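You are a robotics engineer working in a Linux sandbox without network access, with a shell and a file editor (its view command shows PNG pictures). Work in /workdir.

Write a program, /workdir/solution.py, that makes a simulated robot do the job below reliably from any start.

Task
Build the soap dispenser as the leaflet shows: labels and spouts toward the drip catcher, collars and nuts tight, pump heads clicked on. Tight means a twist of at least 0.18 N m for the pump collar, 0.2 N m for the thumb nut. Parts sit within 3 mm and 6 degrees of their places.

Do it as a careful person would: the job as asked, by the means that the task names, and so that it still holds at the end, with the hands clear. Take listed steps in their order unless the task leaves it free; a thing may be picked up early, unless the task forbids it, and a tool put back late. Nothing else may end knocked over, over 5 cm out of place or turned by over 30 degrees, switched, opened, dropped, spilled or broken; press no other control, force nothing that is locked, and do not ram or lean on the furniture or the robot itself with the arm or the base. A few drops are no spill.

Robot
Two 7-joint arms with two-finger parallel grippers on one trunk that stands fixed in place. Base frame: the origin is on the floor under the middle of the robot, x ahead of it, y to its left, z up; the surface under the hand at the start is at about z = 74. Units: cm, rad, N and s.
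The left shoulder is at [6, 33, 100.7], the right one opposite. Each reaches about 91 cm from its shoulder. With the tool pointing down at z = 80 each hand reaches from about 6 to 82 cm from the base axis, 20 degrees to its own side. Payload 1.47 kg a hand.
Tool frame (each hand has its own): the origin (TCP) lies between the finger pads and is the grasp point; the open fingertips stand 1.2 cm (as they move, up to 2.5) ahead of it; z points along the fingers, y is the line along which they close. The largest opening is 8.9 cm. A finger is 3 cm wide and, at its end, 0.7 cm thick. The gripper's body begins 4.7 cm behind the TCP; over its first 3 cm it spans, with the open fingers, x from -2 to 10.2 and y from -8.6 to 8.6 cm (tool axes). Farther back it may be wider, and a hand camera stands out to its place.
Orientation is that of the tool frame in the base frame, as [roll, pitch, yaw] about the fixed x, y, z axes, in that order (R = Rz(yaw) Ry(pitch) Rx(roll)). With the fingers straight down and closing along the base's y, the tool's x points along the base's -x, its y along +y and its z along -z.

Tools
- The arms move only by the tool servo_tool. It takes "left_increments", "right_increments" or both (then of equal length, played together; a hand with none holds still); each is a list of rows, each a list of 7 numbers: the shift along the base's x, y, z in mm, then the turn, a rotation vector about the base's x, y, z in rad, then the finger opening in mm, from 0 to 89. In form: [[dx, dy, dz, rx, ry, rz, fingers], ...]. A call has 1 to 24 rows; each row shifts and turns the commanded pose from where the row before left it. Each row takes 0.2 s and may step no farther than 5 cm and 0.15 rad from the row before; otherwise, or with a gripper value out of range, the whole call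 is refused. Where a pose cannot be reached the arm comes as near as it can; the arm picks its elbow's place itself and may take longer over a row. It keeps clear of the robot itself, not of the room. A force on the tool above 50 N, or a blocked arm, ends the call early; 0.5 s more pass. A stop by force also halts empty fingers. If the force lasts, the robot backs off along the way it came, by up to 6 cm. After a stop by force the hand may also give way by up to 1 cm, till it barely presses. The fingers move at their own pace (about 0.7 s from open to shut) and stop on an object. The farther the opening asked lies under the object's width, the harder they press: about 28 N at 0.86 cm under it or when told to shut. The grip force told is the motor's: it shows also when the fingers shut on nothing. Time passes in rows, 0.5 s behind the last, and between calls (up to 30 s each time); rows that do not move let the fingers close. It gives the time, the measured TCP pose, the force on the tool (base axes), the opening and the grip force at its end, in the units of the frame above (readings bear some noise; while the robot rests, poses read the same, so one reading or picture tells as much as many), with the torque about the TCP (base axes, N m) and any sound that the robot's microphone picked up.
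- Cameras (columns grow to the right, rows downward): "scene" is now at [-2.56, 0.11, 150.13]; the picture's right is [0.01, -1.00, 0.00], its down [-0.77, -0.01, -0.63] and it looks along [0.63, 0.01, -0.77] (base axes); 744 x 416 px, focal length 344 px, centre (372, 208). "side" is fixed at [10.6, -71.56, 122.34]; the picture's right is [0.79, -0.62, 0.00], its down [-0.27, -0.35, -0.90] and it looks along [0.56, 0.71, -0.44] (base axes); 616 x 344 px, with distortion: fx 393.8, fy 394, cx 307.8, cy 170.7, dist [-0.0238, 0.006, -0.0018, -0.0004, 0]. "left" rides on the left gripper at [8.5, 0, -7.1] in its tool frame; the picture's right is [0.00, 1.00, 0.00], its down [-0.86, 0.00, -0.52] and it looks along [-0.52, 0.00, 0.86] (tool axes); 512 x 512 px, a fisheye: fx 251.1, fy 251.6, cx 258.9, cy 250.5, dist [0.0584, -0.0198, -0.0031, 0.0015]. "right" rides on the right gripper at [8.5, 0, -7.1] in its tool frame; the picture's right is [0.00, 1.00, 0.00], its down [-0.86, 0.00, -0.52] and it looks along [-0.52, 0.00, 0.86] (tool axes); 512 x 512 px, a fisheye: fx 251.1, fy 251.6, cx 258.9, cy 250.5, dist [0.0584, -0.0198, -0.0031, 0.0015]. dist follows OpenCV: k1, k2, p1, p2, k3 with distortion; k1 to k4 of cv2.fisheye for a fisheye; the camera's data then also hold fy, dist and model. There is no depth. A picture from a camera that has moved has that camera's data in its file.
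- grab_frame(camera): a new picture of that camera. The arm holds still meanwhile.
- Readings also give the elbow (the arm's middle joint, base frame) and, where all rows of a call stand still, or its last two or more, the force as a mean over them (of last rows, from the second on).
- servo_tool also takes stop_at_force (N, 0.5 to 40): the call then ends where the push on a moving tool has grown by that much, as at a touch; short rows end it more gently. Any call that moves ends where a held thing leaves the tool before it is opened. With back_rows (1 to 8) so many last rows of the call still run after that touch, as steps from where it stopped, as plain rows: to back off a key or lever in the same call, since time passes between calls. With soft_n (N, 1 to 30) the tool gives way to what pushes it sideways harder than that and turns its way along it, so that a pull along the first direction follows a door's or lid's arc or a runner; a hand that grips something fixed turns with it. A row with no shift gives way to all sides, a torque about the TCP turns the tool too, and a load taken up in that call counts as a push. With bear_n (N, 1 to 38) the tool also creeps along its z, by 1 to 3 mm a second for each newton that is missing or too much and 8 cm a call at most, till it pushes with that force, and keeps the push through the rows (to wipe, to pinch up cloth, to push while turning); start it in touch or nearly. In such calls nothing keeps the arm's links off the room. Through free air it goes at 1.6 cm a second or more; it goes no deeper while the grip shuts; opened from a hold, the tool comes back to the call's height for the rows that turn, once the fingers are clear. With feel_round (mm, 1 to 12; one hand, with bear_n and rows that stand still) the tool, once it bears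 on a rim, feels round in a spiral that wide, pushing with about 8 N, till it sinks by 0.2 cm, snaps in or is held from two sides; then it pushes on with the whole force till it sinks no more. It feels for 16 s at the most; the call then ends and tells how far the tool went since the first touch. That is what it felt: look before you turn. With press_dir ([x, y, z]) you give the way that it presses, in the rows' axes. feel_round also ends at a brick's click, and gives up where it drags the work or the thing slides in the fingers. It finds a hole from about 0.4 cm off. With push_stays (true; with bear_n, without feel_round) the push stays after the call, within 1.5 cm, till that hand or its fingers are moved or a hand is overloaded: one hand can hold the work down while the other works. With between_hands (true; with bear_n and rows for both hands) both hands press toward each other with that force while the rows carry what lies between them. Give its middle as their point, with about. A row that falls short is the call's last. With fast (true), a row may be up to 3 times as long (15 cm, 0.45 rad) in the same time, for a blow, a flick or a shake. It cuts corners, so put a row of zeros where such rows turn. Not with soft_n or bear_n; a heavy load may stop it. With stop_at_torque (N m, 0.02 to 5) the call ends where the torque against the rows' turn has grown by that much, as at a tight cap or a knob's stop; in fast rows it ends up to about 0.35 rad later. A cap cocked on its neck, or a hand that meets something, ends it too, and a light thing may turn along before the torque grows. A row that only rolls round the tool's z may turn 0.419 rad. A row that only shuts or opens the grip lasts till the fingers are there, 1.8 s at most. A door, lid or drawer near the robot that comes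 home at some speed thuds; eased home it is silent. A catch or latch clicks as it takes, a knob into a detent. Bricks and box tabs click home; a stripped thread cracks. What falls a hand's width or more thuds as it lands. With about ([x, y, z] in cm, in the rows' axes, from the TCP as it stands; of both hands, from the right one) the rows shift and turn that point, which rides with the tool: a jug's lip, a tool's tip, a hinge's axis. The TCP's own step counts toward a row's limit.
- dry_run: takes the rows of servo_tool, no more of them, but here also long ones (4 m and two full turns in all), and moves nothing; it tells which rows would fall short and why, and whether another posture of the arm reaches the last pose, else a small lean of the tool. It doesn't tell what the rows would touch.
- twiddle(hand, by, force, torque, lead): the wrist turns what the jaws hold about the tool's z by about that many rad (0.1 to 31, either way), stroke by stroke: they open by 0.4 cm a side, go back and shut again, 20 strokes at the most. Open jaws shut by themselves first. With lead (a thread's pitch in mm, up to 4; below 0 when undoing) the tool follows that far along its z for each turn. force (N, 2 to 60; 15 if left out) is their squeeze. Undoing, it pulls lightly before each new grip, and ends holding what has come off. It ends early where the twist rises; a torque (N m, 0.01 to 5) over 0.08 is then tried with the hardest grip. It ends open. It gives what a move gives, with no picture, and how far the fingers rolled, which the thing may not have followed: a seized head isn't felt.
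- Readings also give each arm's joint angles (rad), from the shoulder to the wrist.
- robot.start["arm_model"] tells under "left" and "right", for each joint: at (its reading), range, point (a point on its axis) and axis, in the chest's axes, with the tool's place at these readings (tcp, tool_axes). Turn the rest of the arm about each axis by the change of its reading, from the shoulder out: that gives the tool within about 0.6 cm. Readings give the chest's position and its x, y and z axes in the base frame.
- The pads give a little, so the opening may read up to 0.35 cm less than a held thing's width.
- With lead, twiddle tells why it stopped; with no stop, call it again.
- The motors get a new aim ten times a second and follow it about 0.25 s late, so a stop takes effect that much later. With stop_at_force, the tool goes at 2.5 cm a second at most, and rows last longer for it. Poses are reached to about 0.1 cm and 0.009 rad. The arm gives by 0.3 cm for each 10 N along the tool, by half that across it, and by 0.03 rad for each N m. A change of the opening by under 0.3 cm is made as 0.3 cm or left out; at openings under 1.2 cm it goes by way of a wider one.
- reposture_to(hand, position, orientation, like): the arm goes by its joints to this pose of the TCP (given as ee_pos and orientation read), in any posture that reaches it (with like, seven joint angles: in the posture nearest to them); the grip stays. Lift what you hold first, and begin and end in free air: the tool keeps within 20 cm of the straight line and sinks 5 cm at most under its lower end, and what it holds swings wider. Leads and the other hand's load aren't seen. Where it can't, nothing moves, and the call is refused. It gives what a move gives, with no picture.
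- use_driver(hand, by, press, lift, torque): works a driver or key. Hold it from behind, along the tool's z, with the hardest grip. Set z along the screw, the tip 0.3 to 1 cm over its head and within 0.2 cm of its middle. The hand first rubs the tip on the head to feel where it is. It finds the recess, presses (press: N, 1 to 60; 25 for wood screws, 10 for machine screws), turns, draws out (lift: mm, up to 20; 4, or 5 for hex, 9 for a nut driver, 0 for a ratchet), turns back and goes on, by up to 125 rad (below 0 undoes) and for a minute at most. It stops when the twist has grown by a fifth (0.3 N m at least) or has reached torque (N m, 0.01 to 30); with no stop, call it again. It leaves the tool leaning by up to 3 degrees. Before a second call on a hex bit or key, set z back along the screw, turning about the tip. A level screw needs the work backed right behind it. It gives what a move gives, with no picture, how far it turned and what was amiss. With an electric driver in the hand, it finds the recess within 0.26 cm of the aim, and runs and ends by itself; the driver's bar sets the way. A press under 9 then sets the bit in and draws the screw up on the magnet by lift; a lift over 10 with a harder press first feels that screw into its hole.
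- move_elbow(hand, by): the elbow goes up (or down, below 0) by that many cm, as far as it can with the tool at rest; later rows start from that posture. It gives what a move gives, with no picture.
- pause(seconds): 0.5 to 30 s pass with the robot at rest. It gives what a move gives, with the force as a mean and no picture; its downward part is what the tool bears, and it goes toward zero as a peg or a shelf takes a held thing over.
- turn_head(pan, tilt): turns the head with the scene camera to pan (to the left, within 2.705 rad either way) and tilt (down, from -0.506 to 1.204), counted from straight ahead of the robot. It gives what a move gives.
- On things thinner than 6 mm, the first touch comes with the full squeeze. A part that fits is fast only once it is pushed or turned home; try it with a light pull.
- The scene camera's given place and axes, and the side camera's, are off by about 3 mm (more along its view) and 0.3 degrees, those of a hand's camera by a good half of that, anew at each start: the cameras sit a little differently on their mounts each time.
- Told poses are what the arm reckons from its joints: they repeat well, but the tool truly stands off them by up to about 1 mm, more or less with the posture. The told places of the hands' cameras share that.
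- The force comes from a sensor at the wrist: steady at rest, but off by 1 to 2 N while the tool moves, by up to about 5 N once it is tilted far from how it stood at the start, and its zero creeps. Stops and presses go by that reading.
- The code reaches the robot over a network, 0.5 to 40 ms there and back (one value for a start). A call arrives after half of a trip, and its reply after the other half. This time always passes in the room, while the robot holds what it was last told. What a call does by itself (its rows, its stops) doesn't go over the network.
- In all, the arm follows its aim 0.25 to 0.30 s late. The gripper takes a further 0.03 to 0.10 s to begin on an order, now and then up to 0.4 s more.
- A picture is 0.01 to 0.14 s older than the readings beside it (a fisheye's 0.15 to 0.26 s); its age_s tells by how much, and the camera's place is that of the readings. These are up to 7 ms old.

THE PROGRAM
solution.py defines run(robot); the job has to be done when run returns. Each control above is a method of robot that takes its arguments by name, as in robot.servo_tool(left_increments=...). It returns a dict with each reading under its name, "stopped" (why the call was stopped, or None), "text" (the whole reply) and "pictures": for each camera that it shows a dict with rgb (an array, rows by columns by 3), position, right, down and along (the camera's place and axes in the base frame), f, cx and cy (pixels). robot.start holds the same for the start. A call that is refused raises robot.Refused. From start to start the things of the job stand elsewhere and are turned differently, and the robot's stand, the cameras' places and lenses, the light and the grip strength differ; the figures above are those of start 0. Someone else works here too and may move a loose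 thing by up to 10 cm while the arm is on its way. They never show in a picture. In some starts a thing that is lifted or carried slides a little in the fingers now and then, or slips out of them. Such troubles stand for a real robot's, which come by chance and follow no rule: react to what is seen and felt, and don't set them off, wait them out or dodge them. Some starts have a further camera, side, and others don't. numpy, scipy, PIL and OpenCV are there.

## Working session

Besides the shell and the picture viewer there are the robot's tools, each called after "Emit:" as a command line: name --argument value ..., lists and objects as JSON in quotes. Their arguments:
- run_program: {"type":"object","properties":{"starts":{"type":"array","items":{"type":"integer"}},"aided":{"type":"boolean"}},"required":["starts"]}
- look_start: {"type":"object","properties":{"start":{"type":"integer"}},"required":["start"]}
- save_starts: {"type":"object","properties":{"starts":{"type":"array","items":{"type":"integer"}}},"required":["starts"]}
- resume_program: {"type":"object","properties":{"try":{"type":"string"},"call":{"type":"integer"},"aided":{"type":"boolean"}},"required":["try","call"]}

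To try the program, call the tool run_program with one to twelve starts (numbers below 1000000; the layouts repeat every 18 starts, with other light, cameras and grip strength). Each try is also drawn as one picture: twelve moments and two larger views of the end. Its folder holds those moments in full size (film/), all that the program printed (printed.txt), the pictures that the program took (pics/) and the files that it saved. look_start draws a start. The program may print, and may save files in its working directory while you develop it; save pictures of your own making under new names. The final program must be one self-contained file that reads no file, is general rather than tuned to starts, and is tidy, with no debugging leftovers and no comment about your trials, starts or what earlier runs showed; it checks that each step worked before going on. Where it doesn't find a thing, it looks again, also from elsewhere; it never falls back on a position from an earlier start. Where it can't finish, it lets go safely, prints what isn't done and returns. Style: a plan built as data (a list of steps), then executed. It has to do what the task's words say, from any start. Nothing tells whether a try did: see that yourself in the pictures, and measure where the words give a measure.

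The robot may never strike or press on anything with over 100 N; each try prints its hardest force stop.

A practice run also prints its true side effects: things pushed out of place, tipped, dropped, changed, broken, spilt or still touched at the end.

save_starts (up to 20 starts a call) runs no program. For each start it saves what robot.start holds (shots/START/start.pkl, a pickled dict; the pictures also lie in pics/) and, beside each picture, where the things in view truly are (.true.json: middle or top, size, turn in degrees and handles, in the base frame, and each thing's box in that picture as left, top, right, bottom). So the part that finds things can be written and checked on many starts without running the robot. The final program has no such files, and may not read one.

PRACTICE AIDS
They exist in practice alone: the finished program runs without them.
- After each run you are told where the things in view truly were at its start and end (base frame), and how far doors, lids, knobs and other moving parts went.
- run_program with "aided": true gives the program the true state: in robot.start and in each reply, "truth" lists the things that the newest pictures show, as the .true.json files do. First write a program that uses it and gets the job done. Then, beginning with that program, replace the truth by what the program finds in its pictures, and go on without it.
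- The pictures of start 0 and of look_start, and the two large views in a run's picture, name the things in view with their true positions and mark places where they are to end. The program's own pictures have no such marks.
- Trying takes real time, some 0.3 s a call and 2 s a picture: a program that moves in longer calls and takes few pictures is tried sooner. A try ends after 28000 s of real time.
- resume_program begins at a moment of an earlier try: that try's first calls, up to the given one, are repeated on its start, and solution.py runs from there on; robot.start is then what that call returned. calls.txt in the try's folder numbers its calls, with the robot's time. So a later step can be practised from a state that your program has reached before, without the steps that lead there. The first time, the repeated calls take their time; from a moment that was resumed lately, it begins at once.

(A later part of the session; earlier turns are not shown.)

```bash
cd /workdir; wc -l src/*.py; cat build.sh; cat ed.py; cat dev.py
```

```text
   75 src/a_geom.py
  166 src/b_shape.py
  192 src/c_view.py
  157 src/d_parts.py
  126 src/e_find.py
  169 src/f_hand.py
  193 src/g_world.py
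  145 src/h_plan.py
  145 src/i_arm.py
  494 src/j_job.py
   50 src/k_main.py
 1912 total
#!/bin/bash
cd /workdir; cat src/[a-k]_*.py > solution.py; [ "$1" = d ] && cat debug.py >> solution.py; [ -n "$2" ] && cat $2 >> solution.py; python -c "import ast;ast.parse(open('solution.py').read())" && wc -l solution.py
def sub(p,a,b):
    import glob
    p=glob.glob(f'/workdir/src/{p}_*.py')[0] if len(p)==1 else p
    s=open(p).read(); assert s.count(a)==1,(p,a[:60],s.count(a)); open(p,'w').write(s.replace(a,b))
def between(p,a,z,b):
    """replace from the start of a up to (not including) z"""
    import glob
    p=glob.glob(f'/workdir/src/{p}_*.py')[0] if len(p)==1 else p
    s=open(p).read(); assert s.count(a)==1,(p,a[:60],s.count(a)); i=s.index(a); j=s.index(z,i+1) if z else len(s)
    open(p,'w').write(s[:i]+b+s[j:])
import glob,pickle,os,sys,time
exec(''.join(open(f).read() for f in sorted(glob.glob('/workdir/src/[a-k]_*.py'))))
np.set_printoptions(precision=3,suppress=True,linewidth=200)
RUN={int(d.split('start')[1]):d for d in glob.glob('/workdir/runs/01[12]_start*')}
def loadf(f):
    d=pickle.load(open(f,'rb')); s=d['state']; p=d['pic']
    if p.get('model')!='fisheye': v=View(p); v.hand='scene'
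    else:
        h=min(('left','right'),key=lambda h:np.linalg.norm(np.array(p['position'])-s[h+'_ee_pos']))
        v=View(p,frame(s[h+'_ee_pos'],Rotation.from_euler('xyz',s[h+'_orientation']).as_matrix()),s[h+'_grip_width']); v.hand=h
    v.truth=d.get('truth'); v.name=os.path.basename(f)[:-4]
    return v
def load(s,n): return loadf(f'{RUN[s]}/{n}.pkl')
def truth(s): return pickle.load(open(RUN[s]+'/all_truth.pkl','rb'))
def tile(ims,cols,out):
    h=max(i.shape[0] for i in ims); w=max(i.shape[1] for i in ims)
    W=np.zeros(((len(ims)+cols-1)//cols*h,cols*w,3),np.uint8)
    for k,i in enumerate(ims): W[k//cols*h:k//cols*h+i.shape[0],k%cols*w:k%cols*w+i.shape[1]]=i
    cv2.imwrite(out,W)
def draw(v,shape,pose,size=380,text='',gain=1,pad=10):
    E=shape.edges(apply(inverse(pose),v.eye)); uv=v.project(apply(pose,E[:,:3]))
    c=(uv.min(0)+uv.max(0))/2; half=(uv.max(0)-uv.min(0)).max()/2+pad; sc=size/2/half
    M=np.array([[sc,0,size/2-sc*c[0]],[0,sc,size/2-sc*c[1]]])
    im=np.ascontiguousarray(np.clip(cv2.warpAffine(v.rgb*gain,M,(size,size),flags=cv2.INTER_CUBIC),0,255).astype(np.uint8)[:,:,::-1])
    for p,ok in zip(uv,v.sample(v.clear,uv)): cv2.circle(im,tuple(((M@[*p,1])*16).astype(int)),20,(0,0,255) if ok>.99 else (255,0,0),-1,cv2.LINE_AA,4)
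    cv2.putText(im,text or v.name,(3,14),0,0.5,(0,255,255),1)
    return im
CAL=pickle.load(open('/workdir/cal.pkl','rb')) if os.path.exists('/workdir/cal.pkl') else {}
def cv(s,n):
    v=load(s,n); return v.remount(CAL[s][v.hand])
def tpose(t):
    x,y,_=t['centre']; z=t['foot_top_z'][0]; yaw=rad(t['yaw']+90)
    if 'head' in t['name']: x,y=x+2*math.cos(yaw),y+2*math.sin(yaw)
    return upright(x,y,z,yaw)
def tps(s,n): return sorted([tpose(t) for t in truth(s) if n in t['name']],key=lambda p:p[1,3])
def V(run,s,n):
    d=pickle.load(open(f'/workdir/runs/{run:03d}_start{s}/v{n:03d}.pkl','rb')); p=dict(d['pic']); p['rgb']=cv2.imdecode(p['rgb'],1)
    v=View(p,d['tool'],d['width']) if d['tool'] is not None else View(p)
    if d['mount'] is not None: v.remount(d['mount'])
    v.truth=d['truth']; v.name=f'{run}/{s}/{n}'; v.hold=d['hold']; v.world=World()
    v.world.things=[Thing(n,eval(k),pose,loose,sure) for n,k,pose,loose,sure,*_ in d['things']]
    return v
def named(v,name,near=None):
    c=[t for t in v.world.things if name in t.name]
    return min(c,key=lambda t:np.linalg.norm(t.pose[:2,3]-(v.tool[:2,3] if near is None else near)))
def draw2(v,shape,pose,size=420,text='',gain=1.0,pad=10,reach=2):
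    """model points coloured by how well they are borne out"""
    pts,nr,off,st=v.find_edges(shape,pose,reach); E=shape.edges(apply(inverse(pose),v.eye)); al=v.project(apply(pose,E[:,:3])); uv=v.project(pts)
    c=(al.min(0)+al.max(0))/2; half=(al.max(0)-al.min(0)).max()/2+pad; sc=size/2/half
    M=np.array([[sc,0,size/2-sc*c[0]],[0,sc,size/2-sc*c[1]]])
    im=np.ascontiguousarray(np.clip(cv2.warpAffine(255*(v.rgb/255)**(1/gain),M,(size,size),flags=cv2.INTER_CUBIC),0,255).astype(np.uint8)[:,:,::-1])
    for p,o,s in zip(uv,off,st):
        q=s*np.exp(-.5*(o/.9)**2); cv2.circle(im,tuple(((M@[*p,1])*16).astype(int)),24,(0,int(255*q),int(255*(1-q))),-1,cv2.LINE_AA,4)
    cv2.putText(im,text or v.name,(3,14),0,0.5,(0,255,255),1)
    return im
```

```bash
cd /workdir; cat src/g_world.py
```

```text
# ---------------------------------------------------------------- what stands where

SEEN = 0.55                # the share of its edges that must show for a thing to count as found
STILL_THERE = 0.38         # and for one that was found before
LEDGES = (0.5, 2.0, 3.5, 10.4, 11.5)       # heights over the table at which a dropped part may come to rest


@dataclass(eq=False)
class Thing:
    name: str
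    kind: Kind
    pose: np.ndarray
    loose: bool = True         # still waiting to be built in
    sure: bool = True          # its place is borne out by the last picture that should show it
    faced: bool = False        # a bottle whose label is known to lie on its -x side
    screwed: float = 0.0       # how far it has been turned on its thread
    tried: list = field(default_factory=list)      # the legs begun from where it is now

    @property
    def part(self):
        return self.kind.standing or self.kind

    @property
    def radius(self):
        return self.kind.shape.radius

    def settle(self, pose):
        """Take note that it has been set down at this pose, which may stand a fallen part up."""
        if pose[2, 2] < 0.5:
            self.kind, pose = self.part, pose @ self.kind.attitude
        self.pose = pose


def gaps(points, things):
    """How near the points come to the table and to each solid of the things, up to 3 cm."""
    out = [min(3.0, points[:, 2].min() - TABLE)]
    for thing in things:
        shape, (x, y, z) = thing.kind.shape, thing.pose[:3, 3]
        near = points[points[:, 2] < z + shape.height + 3]
        near = near[np.hypot(near[:, 0] - x, near[:, 1] - y) < shape.radius + 3]
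        if len(near):
            near = (near - (x, y, z)) @ thing.pose[:3, :3]
            out += [min(3.0, solid.distance(near, 0.2)) for solid in shape.solids]
        else:
            out += [3.0] * len(shape.solids)
    return np.array(out)


class World:
    def __init__(self):
        self.things = []

    def others(self, thing):
        return [other for other in self.things if other is not thing]

    def of(self, kind):
        return [thing for thing in self.things if thing.part is kind]

    def screened(self, view, kind, pose, thing=None):
        """The view of a thing at this pose, blind where the other things stand before it."""
        line = np.linspace(pose[:2, 3], view.eye[:2], 12)
        return view.past([(other.pose, other.kind.shape.solids) for other in self.others(thing)
                          if other.sure and other.kind not in (LEAFLET, TRAY) and np.linalg.norm(
                              line - other.pose[:2, 3], axis=1).min() < other.radius + kind.shape.radius])

    def taken(self, kind, pose, thing=None):
        """Whether a thing at this pose would stand inside another one."""
        core = apply(pose, np.vstack([kind.shape.skin * (0.7, 0.7, 0.6) + 0.3 * kind.shape.height * UP]))
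        others = [other for other in self.others(thing) if other.sure and (kind, other.kind) != (TUBE, RACK)]
        return gaps(core, others)[1:].min(initial=1) < -0.3

    def clearance(self, kind, pose, thing):
        """How near a thing at this pose is to the others; below 0 if it cuts into one."""
        others = [other for other in self.others(thing) if other.sure and (kind, other.kind) != (TUBE, RACK)]
        return gaps(apply(pose, kind.shape.skin), others)[1:].min(initial=3)

    def floor(self, point):
        """The height of what a thing stands on at this point."""
        for tray in self.of(TRAY):
            if tray.kind.shape.solids[0].gap(apply(inverse(tray.pose), point)) < 0:
                return TABLE + TRAY_FLOOR
        return TABLE

    def search(self, kind, views, area, count, thing=None, yaws=None):
        """Free places in the area that show a thing of this kind, with their marks, the best first."""
        small = kind in (COLLAR, NUT, HEAD)
        z = TABLE + (RACK_FLOOR if kind is TUBE else TRAY_FLOOR if small else 0)
        found = []
        for pose in suspects(kind, views, area, z, count, yaws):
            if kind is not TUBE and kind in HANDLING:
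                pose[2, 3] = self.floor(pose[:3, 3])
            worth = [view.worth(apply(pose, kind.face)).mean() for view in views]
            best = [self.screened(views[i], kind, pose, thing)
                    for i in np.argsort(worth)[::-1][:3] if worth[i] > 0.3 * max(worth)]
            tries = [examine(kind, pose, view) for view in best]
            marks = [mark * min(1.0, share / 0.5) * colouring(kind, fitted, view)
                     for view, (mark, share, fitted) in zip(best, tries)]
            if tries and not self.taken(kind, tries[np.argmax(marks)][2], thing):
                found.append(((max(marks) + np.mean(marks)) / 2, tries[np.argmax(marks)][2]))
        return sorted((entry for entry in found if entry[0] > SEEN), key=lambda entry: -entry[0])

    def search_heap(self, kind, views, area, thing):
        """Like search, for a thing that has come to rest on top of others, level or not."""
        found = []
        for level in LEDGES:
            for pose in suspects(kind, views, area, TABLE + level, 3):
                seeing = [self.screened(view, kind, pose, thing) for view in views]
                pose = fit(kind.shape, pose, seeing, np.eye(6), [1.5] * 3 + [0.3] * 3, (12, 9, 6, 4, 3, 2, 2))
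                edges, shares = np.transpose([support(kind.shape, pose, view) for view in seeing])
                colour = max(colouring(kind, pose, view) for view in seeing)
                if abs(self.clearance(kind, pose, thing)) < 0.9 and np.sort(shares)[-2] > 0.3:
                    found.append((colour * np.average(edges, weights=shares), pose))
        return [entry for entry in found if entry[0] > SEEN - 0.1]

    def discover(self, name, kind, count, views, area=BENCH, yaws=None):
        """Add things of this kind till there are so many; tells whether there are."""
        if len(self.of(kind)) < count:
            for _, pose in self.search(kind, views, area, count + 5, yaws=yaws):
                if len(self.of(kind)) < count and not self.taken(kind, pose):
                    self.things.append(Thing(name, kind, pose, loose=kind in HANDLING))
        return len(self.of(kind)) == count

    def check(self, thing, view, swing=0.1):
        """Examine the thing where it is thought to be; if it shows poorly there, also turned a little."""
        view = self.screened(view, thing.kind, thing.pose, thing)
        tries = [examine(thing.kind, thing.pose, view, swing)]
        if tries[0][0] < 0.7 and thing.kind.period and swing >= 0.1:
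            others = (examine(thing.kind, thing.pose @ upright(0, 0, 0, yaw), view) for yaw in (-0.3, -0.15, 0.15, 0.3))
            tries += [other for other in others if other[0] > max(SEEN, tries[0][0] + 0.05)]
        return max(tries, key=lambda entry: entry[0])

    def pin(self, thing, view, swing=0.1):
        """Refit the thing near where it is thought to be; tells whether the view shows it there."""
        mark, _, pose = self.check(thing, view, swing)
        thing.sure = mark > STILL_THERE
        if thing.sure:
            thing.pose = pose
        return thing.sure

    def shift_of(self, thing, view):
        """The small move that takes a thing from where it is thought to be to where the view shows it."""
        kind, view = thing.kind, self.screened(view, thing.kind, thing.pose, thing)
        spread = (0.15, 0.15, 0.004)[:len(kind.twists)]
        return fit(kind.shape, thing.pose, [view], kind.twists, spread) @ inverse(thing.pose)

    def missing(self, thing, view):
        """Whether the view should show the thing well and doesn't."""
        mark, share, _ = self.check(thing, view)
        return share > 0.7 and mark < 0.33

    def refind(self, thing, views, area):
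        """Search the area for the thing: upright or fallen over, on the table or on top of others."""
        kinds = list(filter(None, (thing.part, FALLEN.get(thing.part))))
        found = [(mark, kind, pose) for kind in kinds for mark, pose in self.search(kind, views, area, 6, thing)
                 if self.clearance(kind, pose, thing) > -0.5]
        if not found and 1 < len(views) < 4:
            found = [(mark, kind, pose) for kind in kinds for mark, pose in self.search_heap(kind, views, area, thing)]
        if found:
            _, thing.kind, thing.pose = max(found, key=lambda entry: entry[0])
            thing.faced, thing.tried = False, []
        thing.sure = bool(found)
        return thing.sure

    def watch(self, view, besides):
        """Notice loose things that the view should show well and that have been moved."""
        for thing in self.others(besides):
            if thing.loose and view.worth(apply(thing.pose, thing.kind.face)).min() > 0.5 and self.missing(thing, view):
                self.refind(thing, [view], around(thing.pose, 12))

    def sides_in_sight(self, thing, eye):
        """How well each side of a bottle, a quarter turn apart from -x on, is seen from the eye."""
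        normals = np.array([-heading(yaw_of(thing.pose) + side * math.pi / 2) for side in range(4)])
        spots = thing.pose[:3, 3] + 4 * UP + 2.7 * normals
        seen = np.interp(((eye - spots) * normals).sum(1) / np.linalg.norm(eye - spots, axis=1), (0.22, 0.4), (0, 1))
        for other in self.others(thing):
            back = inverse(other.pose)
            seen *= ~hidden(apply(back, spots), apply(back, eye), other.kind.shape.solids)
        return seen

    def read_label(self, thing, views):
        """Turn a bottle's frame to its label, if the views tell on which side that is."""
        votes = np.zeros(4)
        for view in views:
            view = self.screened(view, thing.kind, thing.pose, thing)
            mark, _, pose = examine(thing.kind, thing.pose, view, 0.03)
            votes += label_votes(thing.kind, pose if mark > STILL_THERE else thing.pose, view)
        second, first = np.sort(np.clip(votes, -1.5, 3))[-2:]
        if first - second > 0.8 and (first > 0.6 or (first > -0.2 and second < -0.7)):
            thing.pose = thing.pose @ upright(0, 0, 0, votes.argmax() * math.pi / 2)
            thing.faced = True
        return thing.faced
```

```bash
cd /workdir; cat src/j_job.py src/k_main.py
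```

```text
# ---------------------------------------------------------------- doing the work

@dataclass(frozen=True)
class Place:
    """Where a part's foot first comes to rest, in the frame of the dispenser's base."""
    name: str
    kind: Kind
    x: float
    y: float
    z: float
    on: "Place" = None         # the part it goes onto, if not the base
    sink: float = 0.0          # how much lower it sits once screwed or clicked home
    lead: float = 0.0          # its thread's pitch
    torque: float = 0.0
    push: float = 0.0


@dataclass
class Hold:
    """A thing in a hand."""
    arm: Arm
    thing: Thing
    pose: np.ndarray           # in the tool frame
    origin: np.ndarray         # where it was picked up
    clear: float               # the height of the tool at which the thing is free to move sideways


STOCK = (("shampoo", SHAMPOO, 1), ("conditioner", CONDITIONER, 1), ("body wash", BODY_WASH, 1),
         ("lock bar", BAR, 1), ("drip catcher", CATCHER, 1), ("pump tube", TUBE, 3),
         ("thumb nut", NUT, 2), ("pump head", HEAD, 3), ("pump collar", COLLAR, 3))
STATIONS = (("left", 68, 34), ("left", 44, 12), ("right", 60, -30), ("right", 68, -2))
MORE_STATIONS = (("right", 42, -10), ("right", 45, -45), ("right", 75, -35),
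                 ("left", 76, 12), ("left", 76, 48), ("left", 46, 46))
PARKED = {hand: tool_pose((42, 46 * SIDE[hand], 106, 0, rad(15), 0)) for hand in HANDS}
ATTEMPTS = 10


class Builder:
    def __init__(self, robot):
        self.robot, self.world = robot, World()
        readings = {key: value for key, value in robot.start.items() if key != "pictures"}
        self.arms = {hand: Arm(robot, hand, readings) for hand in HANDS}
        self.active = self.hold = self.base = None
        self.built = {}

    # ---- getting about

    def go(self, arm, goal):
        skin, things = hand_skin(round(max(arm.opening, arm.width), 1)), self.world.things
        if self.hold:
            skin = np.vstack([skin, apply(self.hold.pose, self.hold.thing.kind.shape.skin)])
            things = self.world.others(self.hold.thing)
        states = route(arm.hand, arm.state, tool_state(goal, easy_heading(arm.hand, goal[:3, 3])), skin, things)
        if states is None:
            raise Setback("no clear way there")
        arm.follow(states, 3.0 if self.hold else 4.0)

    def unwind(self, arm):
        with suppress(FellShort):
            self.go(arm, PARKED[arm.hand])
        if arm.pose[2, 3] > TABLE + 28:
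            arm.unwind(PARKED[arm.hand])

    def travel(self, arm, goal):
        try:
            self.go(arm, goal)
        except FellShort:
            self.unwind(arm)
            self.go(arm, goal)

    def park(self, arm):
        arm.opening = WIDE_OPEN if arm.aim[2, 3] > 95 else arm.opening
        self.travel(arm, PARKED[arm.hand])

    def use(self, hand):
        arm = self.arms[hand]
        if self.active not in (None, arm):
            self.park(self.active)
        self.active = arm
        if arm.wound_up:
            self.unwind(arm)
        return arm

    def nearer_hand(self, point):
        return min(HANDS, key=lambda hand: np.linalg.norm(point[:2] - SHOULDER[hand][:2])
                   - (8 if self.arms[hand] is self.active else 0))

    def has_room(self, pose):
        return gaps(apply(pose, hand_skin(WIDE_OPEN)), self.world.things).min() >= 2

    # ---- looking

    def look_from(self, hand, pose):
        arm = self.use(hand)
        with suppress(FellShort):
            self.travel(arm, pose)
        if arm.opening < WIDE_OPEN:
            arm.grip(WIDE_OPEN)
        return arm.look()

    def peek(self, eye, hand=None, swing=0.0):
        """A picture from as near to this point as the hand gets with room to spare."""
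        hand = hand or self.nearer_hand(eye)
        reach = np.linalg.norm(eye[:2] - SHOULDER[hand][:2])
        lean = 0.0 if swing else np.interp(reach, (35, 60, 80), np.radians((12, 26, 32)))
        pose = tool_pose((0, 0, 0, outward(hand, eye) + swing, lean, 0))
        pose = in_reach(hand, shifted(pose, eye - pose[:3, :3] @ CAMERA))
        while not self.has_room(pose):
            pose = in_reach(hand, shifted(pose, (-1, 0, 1)))
        return self.look_from(hand, pose)

    def look_round(self, stations):
        return [(hand, self.peek(np.array([x, y, 114.0]), hand)) for hand, x, y in stations]

    def survey(self):
        """Find the base, true up the hands' cameras on it, and find all the parts."""
        for arm in self.arms.values():
            self.park(arm)
        self.robot.turn_head(pan=0.05, tilt=0.88)
        scene = View(self.robot.grab_frame(camera="scene")["pictures"]["scene"])
        seen = [(hand, arm.look()) for hand, arm in self.arms.items()] + self.look_round(STATIONS)
        world, stations = self.world, list(MORE_STATIONS)

        def discover(name, kind, count, area=BENCH, yaws=None):
            while not world.discover(name, kind, count, [scene, *(view for _, view in seen)], area, yaws):
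                if not stations:
                    return False
                seen.extend(self.look_round([stations.pop(0) for _ in range(3)]))
            return True

        facing_robot = np.radians(np.arange(-45, 45.1, 1.5))
        if not discover("base", BASE, 1, yaws=facing_robot):
            raise Setback("the base isn't to be seen")
        self.base = world.of(BASE)[0]
        discover("leaflet", LEAFLET, 1, around(shifted(self.base.pose, (22, 0, 0)), 22), facing_robot)
        close = [(hand, self.peek(apply(self.base.pose, (-3.5, 0, height)) + out * heading(
                     outward(hand, self.base.pose[:3, 3]) + swing), hand, swing))
                 for hand in ("right", "left")
                 for swing, out, height in ((0, 0, 30), (rad(-75), 0, 26), (rad(75), 0, 26))]
        self.base.pose, mounts = calibrate(self.base.pose, close)
        seen += close
        for hand, view in seen:
            self.arms[hand].mount = mounts[hand]
            view.remount(mounts[hand])
        discover("tray", TRAY, 1)
        for name, kind, count in STOCK:
            if kind in (NUT, HEAD, COLLAR) and world.of(TRAY):
                world.discover(name, kind, count, [view for _, view in seen], around(world.of(TRAY)[0].pose, 15))
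            if not discover(name, kind, count):
                raise Setback(f"a {name} isn't to be seen")
        first, last = max(((a.pose, b.pose) for a in world.of(TUBE) for b in world.of(TUBE)), key=lambda p: apart(*p))
        middle, row = (first + last)[:3, 3] / 2, (first - last)[:3, 3]
        world.things.append(Thing("rack", RACK, upright(*middle[:2], TABLE, bearing(row) + math.pi / 2), False))
        for kind in BOTTLES:
            world.read_label(world.of(kind)[0], [scene, *(view for _, view in seen)])

    def seek(self, thing):
        """Look for a thing that isn't where it was: over that place, round about it, then everywhere."""
        views, (x, y, z) = [], thing.pose[:3, 3]
        for dx, dy in ((-2, 0), (-6, 13), (-6, -13)):
            views.append(self.peek(np.array([x + dx, y + dy, TABLE + 33])))
            if z > TABLE + 1 and self.world.pin(thing, views[-1]):
                return
            if self.world.refind(thing, views, around(thing.pose, 17)):
                return
        views += [view for _, view in self.look_round(STATIONS + MORE_STATIONS)]
        if not self.world.refind(thing, views, BENCH):
            raise Setback(f"the {thing.name} isn't to be seen")

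    def find_label(self, thing):
        """Look at a bottle from one side after another; tells whether it is plain where its label is."""
        middle, options = thing.pose[:3, 3] + 5 * UP, []
        for way in np.radians(np.arange(0, 360, 22.5)):
            eye = middle + 17 * heading(yaw_of(thing.pose) + way) + 21 * UP
            sides = self.world.sides_in_sight(thing, eye)
            for hand in HANDS:
                cost, pose = viewpoint(hand, eye, middle)
                if cost < 8 and self.has_room(pose):
                    options.append((sides, cost, hand, pose))
        views, wanted = [], np.array([1.5, 1, 1, 1])
        while options and len(views) < 6:
            gains = [sides @ wanted - 0.15 * cost + 0.2 * (self.arms[hand] is self.active)
                     for sides, cost, hand, _ in options]
            sides, _, hand, pose = options.pop(np.argmax(gains))
            views.append(self.look_from(hand, pose))
            if self.world.missing(thing, views[-1]):
                thing.sure = False
                raise Setback(f"the {thing.name} has been moved")
            if self.world.read_label(thing, views):
                return True
            wanted = wanted * (1 - 0.8 * sides)
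            wanted /= wanted.max()
        return False

    def confirm(self, thing, view):
        """Make sure that a thing stands where it was put, looking twice more if need be."""
        for dx, dy in ((-6, 0), (-3, 7), (None, None)):
            mark, _, pose = self.world.check(thing, view)
            if mark > STILL_THERE and apart(pose, thing.pose) < 0.8:
                return pose
            if dx is not None:
                view = self.peek(thing.pose[:3, 3] + (dx, dy, thing.kind.shape.height + 17))
        thing.sure = False
        raise Setback(f"the {thing.name} didn't stay where it was put")

    # ---- picking up and setting down

    def grasp(self, thing, leg):
        arm, handling, planned = self.use(leg.hand), HANDLING[thing.kind], thing.pose
        thing.tried.append(leg)
        arm.opening = handling.opening
        self.travel(arm, shifted(planned @ leg.grasp, HOVER * UP))
        view = arm.look()
        self.world.pin(thing, view)
        self.world.watch(view, thing)
        expected, tool = thing.pose, thing.pose @ leg.grasp
        if (not thing.sure or apart(expected, planned) > 1 or turn_between(expected, planned)[2] ** 2 > 0.03
                or np.isinf(crowding(tool, HOVER, handling.opening, self.world.others(thing)))):
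            raise Setback("things have moved")

        def require(fine, trouble):
            thing.sure = fine
            if not fine:
                raise Setback(trouble)

        def shows_within(distance):
            return self.world.pin(thing, arm.look(), 0.01) and apart(thing.pose, expected) < distance

        arm.glide(shifted(tool, (HOVER - 1) * UP))
        require(arm.lower(tool, 6) < 0.35, "the fingers met something on the way down")
        require(shows_within(0.5), "it has been moved")
        arm.grip(0)
        require(abs(arm.width - handling.width) < 0.25, "the fingers didn't shut on it")
        require(shows_within(0.8), "it doesn't sit right in the fingers")
        self.hold = Hold(arm, thing, inverse(arm.pose) @ thing.pose, thing.pose, tool[2, 3] + HOVER)

    def pick(self, thing, leg):
        self.grasp(thing, leg)
        self.hold.arm.rise(HOVER, pace=1.5)
        self.hold.pose = self.hold.pose @ HANDLING[thing.kind].sag(leg.grasp)

    def follow_slide(self, view):
        """Take note if the held thing has slid down in the fingers; gives by how much."""
        hold = self.hold
        slide = sinking(hold.thing.kind, view.tool @ hold.pose, view)
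        slide *= slide > 0.25
        hold.thing.pose = shifted(view.tool @ hold.pose, -slide * UP)
        hold.pose = inverse(view.tool) @ hold.thing.pose
        return slide

    def stand_off(self, entry):
        """A pose near the entry from which the camera sees the seat past the held thing."""
        hold, handling = self.hold, HANDLING[self.hold.thing.kind]
        skin = np.vstack([hand_skin(handling.width), apply(hold.pose, hold.thing.kind.shape.skin)])
        back = -handling.standoff * heading(tool_state(entry, 0)[3])
        for shift in (back, back + 2 * UP, back / 2, back + 5 * UP):
            pose = shifted(entry, shift)
            if (np.isfinite(strain(hold.arm.hand, pose))
                    and gaps(apply(pose, skin), self.world.others(hold.thing)).min() > 1):
                return pose
        return entry

    def feel_for_seat(self, tool, spread):
        """Search round a spot where the held thing has come to rest too high; gives how high it ends."""
        arm, thing = self.hold.arm, self.hold.thing
        if not thing.part.period:
            arm.press(8, 3, feel_round=3)
            return arm.lower(shifted(arm.pose, (tool - arm.pose)[2, 3] * UP), 4, 0.3)
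        for way in np.radians((0, 180, 90, 270, 45, 225, 135, 315)):
            spot, over = shifted(tool, spread * heading(yaw_of(self.base.pose) + way)), (arm.pose - tool)[2, 3]
            arm.play([shifted(arm.pose, 0.6 * UP)] + 3 * [shifted(spot, (over + 0.6) * UP)], stop_at_force=5)
            over = arm.lower(spot, 5, 0.9)
            if over <= HANDLING[thing.kind].slack:
                break
        return over

    def set_down(self, goal, height, bed=None):
        """Bring the held thing down from this height onto its goal, which lies on the bed if one is given."""
        hold, arm, slack = self.hold, self.hold.arm, HANDLING[self.hold.thing.kind].slack
        for spread in (0.17, 0.32):
            self.travel(arm, self.stand_off(shifted(goal @ inverse(hold.pose), height * UP)))
            view = arm.look()
            self.follow_slide(view)
            tool = (self.world.shift_of(bed, view) if bed else np.eye(4)) @ goal @ inverse(hold.pose)
            self.travel(arm, shifted(tool, height * UP))
            hold.clear = tool[2, 3] + height
            over = arm.lower(tool, 5, 0.9)
            if slack < over < slack + 1.2:
                slide = self.follow_slide(arm.look())
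                over, tool = over - slide, shifted(tool, slide * UP)
            if over > slack and bed:
                over = self.feel_for_seat(tool, spread)
            if -0.6 < over <= slack:
                return
            arm.rise(height - over)
        raise Setback(f"the {hold.thing.name} doesn't go down to its seat")

    def let_go(self, pose):
        """Open the hand, lift it clear and see that the thing stays at the pose."""
        arm, thing, opening = self.hold.arm, self.hold.thing, HANDLING[self.hold.thing.kind].opening
        self.hold = None
        thing.settle(pose)
        arm.grip(opening)
        self.back_off(arm)
        thing.pose = self.confirm(thing, arm.look())

    def back_off(self, arm):
        arm.glide(shifted(arm.aim, 2 * UP), leaned_out(arm.hand, shifted(arm.aim, HOVER * UP)), pace=2)

    def move_aside(self, thing, leg):
        self.pick(thing, leg)
        self.set_down(leg.goal, 4)
        thing.tried = []
        self.let_go(leg.goal)

    def recover(self, setback):
        """Leave the hand empty and clear, ready for another go."""
        hold, arm = self.hold, self.active
        if hold and isinstance(setback, Dropped):
            self.hold, hold.thing.sure = None, False
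            hold.thing.pose = upright(*(arm.pose @ hold.pose)[:2, 3], TABLE)
        elif hold and not arm.pull(max(0.5, hold.clear - arm.pose[2, 3]), 8):
            self.set_down(hold.origin, HOVER)
            self.let_go(hold.origin)
            return
        elif hold:
            self.hold, hold.thing.sure = None, False
        if arm and arm.opening == 0:
            arm.grip(arm.width + 1.5)
        if arm and gaps(apply(arm.aim, hand_skin(round(arm.opening, 1))), self.world.things).min() < 2:
            self.back_off(arm)

    def persist(self, action):
        """Repeat the action till it says that it is done, recovering from each setback."""
        setback = None
        for _ in range(ATTEMPTS):
            try:
                if setback:
                    self.recover(setback)
                setback = None
                if action():
                    return
            except Setback as error:
                print(f"  again: {error}")
                setback = error
        raise setback or Setback("too many attempts")

    # ---- the steps

    def goal(self, place):
        return self.base.pose @ upright(place.x, place.y, place.z)

    def loose_parts(self, kind):
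        """The parts of this kind that are still to be built in, with all loose things found again."""
        for thing in self.world.things:
            if thing.loose and not thing.sure:
                self.seek(thing)
        parts = [thing for thing in self.world.of(kind) if thing.loose]
        for thing in parts:
            if thing.kind in BOTTLES and not thing.faced and not self.find_label(thing):
                leg = Planner(thing, self.world.others(thing)).aside()
                if leg:
                    self.move_aside(thing, leg)
                raise Setback(f"the label of the {thing.name} wasn't to be seen")
        return parts

    def make_room(self, thing, goal):
        """Set a loose thing aside, if the loose things are what keeps the hands off this one or off its goal."""
        def distance(other):
            return min(apart(other.pose, thing.pose), apart(other.pose, goal)) - other.radius - thing.radius

        def possible_without(gone):
            return Planner(thing, [other for other in others if other not in gone]).toward(goal)

        others = sorted(self.world.others(thing), key=distance)
        near = [other for other in others if other.loose and distance(other) < 10]
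        if possible_without(near):
            for other in sorted(near, key=lambda other: not possible_without([other])):
                leg = Planner(other, self.world.others(other), avoid=thing).aside()
                if leg:
                    return self.move_aside(other, leg)
        raise Setback(f"no hand gets at the {thing.name}")

    def keep_in_reach(self, place, earlier):
        """Set a part aside now if the earlier places, once filled, would shut it in."""
        thing, goal = self.loose_parts(place.kind)[0], self.goal(place)
        then = [other for other in self.world.others(thing) if other.kind not in {p.kind for p in earlier}]
        if Planner(thing, then + [Thing(p.name, p.kind, self.goal(p)) for p in earlier]).toward(goal):
            return True
        leg = Planner(thing, self.world.others(thing)).aside()
        if leg:
            self.move_aside(thing, leg)
        else:
            self.make_room(thing, goal)
        return False

    def put(self, place):
        """Move a part one leg toward its place; tells whether it is there."""
        goal, parts = self.goal(place), self.loose_parts(place.kind)
        legs = [(leg, thing) for thing in parts if (leg := Planner(thing, self.world.others(thing)).toward(goal))]
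        if not legs:
            self.make_room(parts[0], goal)
            return False
        leg, thing = min(legs, key=lambda option: option[0].cost)
        if not leg.last:
            self.move_aside(thing, leg)
            return False
        self.pick(thing, leg)
        self.set_down(leg.goal, HANDLING[thing.kind].entry, self.built.get(place.on, self.base))
        if place.push:
            self.click_on(place)
        sunk = -place.sink * UP * bool(place.push)
        self.let_go(shifted(leg.goal, sunk))
        if thing.kind in BOTTLES:
            thing.faced = False
            if not self.find_label(thing) or abs(wrap(yaw_of(thing.pose) - yaw_of(goal))) > rad(45):
                raise Setback(f"the label of the {thing.name} doesn't face the drip catcher")
        thing.pose = upright(*goal[:3, 3] + sunk, yaw_of(thing.pose))
        thing.loose, self.built[place] = False, thing
        return True

    def aim_spout(self, place):
        """Turn a clicked-on head till its spout points at the drip catcher."""
        thing, goal = self.built[place], shifted(self.goal(place), -place.sink * UP)
        if abs(wrap(yaw_of(thing.pose) - yaw_of(goal))) < rad(3):
            return True
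        leg = Planner(thing, self.world.others(thing)).direct(goal[None])
        if not leg:
            raise Setback(f"no hand gets at the {place.name}")
        self.grasp(thing, leg)
        self.hold.arm.glide(upright(*thing.pose[:3, 3], yaw_of(goal)) @ inverse(self.hold.pose), pace=0.5)
        self.let_go(goal)
        return False

    def click_on(self, place):
        arm, home = self.hold.arm, self.goal(place)[2, 3] - place.sink
        for force in (place.push, place.push + 6):
            arm.press(force)
            if "snap" in arm.heard or "click" in arm.heard or (arm.pose @ self.hold.pose)[2, 3] < home + 0.1:
                return
        raise Setback(f"the {place.name} doesn't click on")

    def tighten(self, place):
        """Screw down a part that rests on its thread, till the twist asked for."""
        thing, opening = self.built[place], HANDLING[place.kind].opening
        needed = 2 * math.pi * place.sink / place.lead
        hand = min(HANDS, key=lambda hand: from_above(hand, thing, 0)[2, 2] - 1e-5 * (self.arms[hand] is self.active))
        arm, yaw = self.use(hand), outward(hand, thing.pose[:3, 3])
        arm.opening = opening
        self.travel(arm, from_above(hand, thing, yaw, HOVER))
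        thing.pose = self.confirm(thing, arm.look())
        arm, arm.opening = self.use(hand), opening
        self.travel(arm, from_above(hand, thing, yaw, 4))
        if arm.lower(from_above(hand, thing, yaw), 6) > 0.35:
            raise Setback("the fingers met something on the way down")

        def screw(by, **options):
            rolled, why = arm.twiddle(by=by, lead=math.copysign(10 * place.lead, by), **options)
            thing.screwed = max(0.0, thing.screwed + math.copysign(rolled, by))
            thing.pose[2, 3] = self.goal(place)[2, 3] - place.sink * min(1.0, thing.screwed / needed)
            return why

        spell = 4.2 if arm.aim[2, 2] > -math.cos(rad(1.2)) else 15      # a leaning hand drifts off the axis
        for _ in range(math.ceil(2 * needed / spell)):
            why = screw(spell, torque=place.torque)
            if why:
                break
            arm.glide(from_above(hand, thing, arm.state[3]), pace=0.5)
        if "torque" not in why:
            raise Setback(f"the {place.name} doesn't come tight: {why or 'it turns freely'}")
        if thing.screwed < 0.75 * needed:
            screw(-min(thing.screwed + 1, 30))
            arm.opening = 0
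            arm.lower(from_above(hand, thing, arm.state[3]), 3)
            raise Setback(f"the {place.name} went on askew")
        self.back_off(arm)
        thing.pose = shifted(self.goal(place), -place.sink * UP)
        self.confirm(thing, arm.look())
        return True

    def stand_clear(self):
        """Put down what is held, as well as can be, and take both hands away."""
        for action in (lambda: self.recover(Setback()), lambda: self.active and self.park(self.active)):
            try:
                action()
            except (Setback, self.robot.Refused) as error:
                print(f"  while clearing: {error}")
                if self.hold:
                    arm, self.hold = self.hold.arm, None
                    arm.lower(shifted(arm.aim, (TABLE + 2 - arm.aim[2, 3]) * UP), 4)
                    arm.grip(arm.width + 1.5)
                    self.back_off(arm)


# ---------------------------------------------------------------- the plan

@dataclass(frozen=True)
class Step:
    title: str
    action: object
    arguments: tuple


def make_plan():
    """The leaflet's steps in their order. The base, its first, already stands on the table."""
    rows = (("shampoo", SHAMPOO, PITCH), ("conditioner", CONDITIONER, 0.0), ("body wash", BODY_WASH, -PITCH))
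    catcher = Place("drip catcher", CATCHER, WELL_X, 0, POCKET_FLOOR)
    bottles = [Place(f"{name} bottle", kind, 0, y, POCKET_FLOOR) for name, kind, y in rows]
    tubes = [Place(f"{name} tube", TUBE, 0, y, 2.7, bottle) for (name, _, y), bottle in zip(rows, bottles)]
    collars = [Place(f"{name} collar", COLLAR, 0, y, 11.6, tube, sink=0.6, lead=0.3, torque=0.25)
               for (name, _, y), tube in zip(rows, tubes)]
    bar = Place("lock bar", BAR, 0, 0, 10.55)
    nuts = [Place(f"{side} thumb nut", NUT, 0, SIDE[side] * POST_Y, 12.0, sink=0.6, lead=0.1, torque=0.28)
            for side in ("right", "left")]
    heads = [Place(f"{name} head", HEAD, 0, y, 15.5, tube, sink=0.55, push=22)
             for (name, _, y), tube in zip(rows, tubes)]
    places = [catcher, *bottles, *tubes, *collars, bar, *nuts, *heads]

    plan = [Step(f"keep the {place.name} in reach", Builder.keep_in_reach, (place, places[:places.index(place)]))
            for place in (bar, *bottles[1:])]
    for place in places:
        plan.append(Step(f"put the {place.name} in place", Builder.put, (place,)))
        if place.push:
            plan.append(Step(f"aim the spout of the {place.name}", Builder.aim_spout, (place,)))
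        if place.torque:
            plan.append(Step(f"tighten the {place.name}", Builder.tighten, (place,)))
    return plan


def run(robot):
    builder, plan, done = Builder(robot), make_plan(), 0
    try:
        builder.survey()
        for step in plan:
            print(step.title)
            builder.persist(lambda: step.action(builder, *step.arguments))
            done += 1
    except (Setback, robot.Refused) as error:
        print(f"Stopped: {error}")
    builder.stand_clear()
    print("The dispenser is built." if done == len(plan) else
          "Not done: " + "; ".join(step.title for step in plan[done:]))
```

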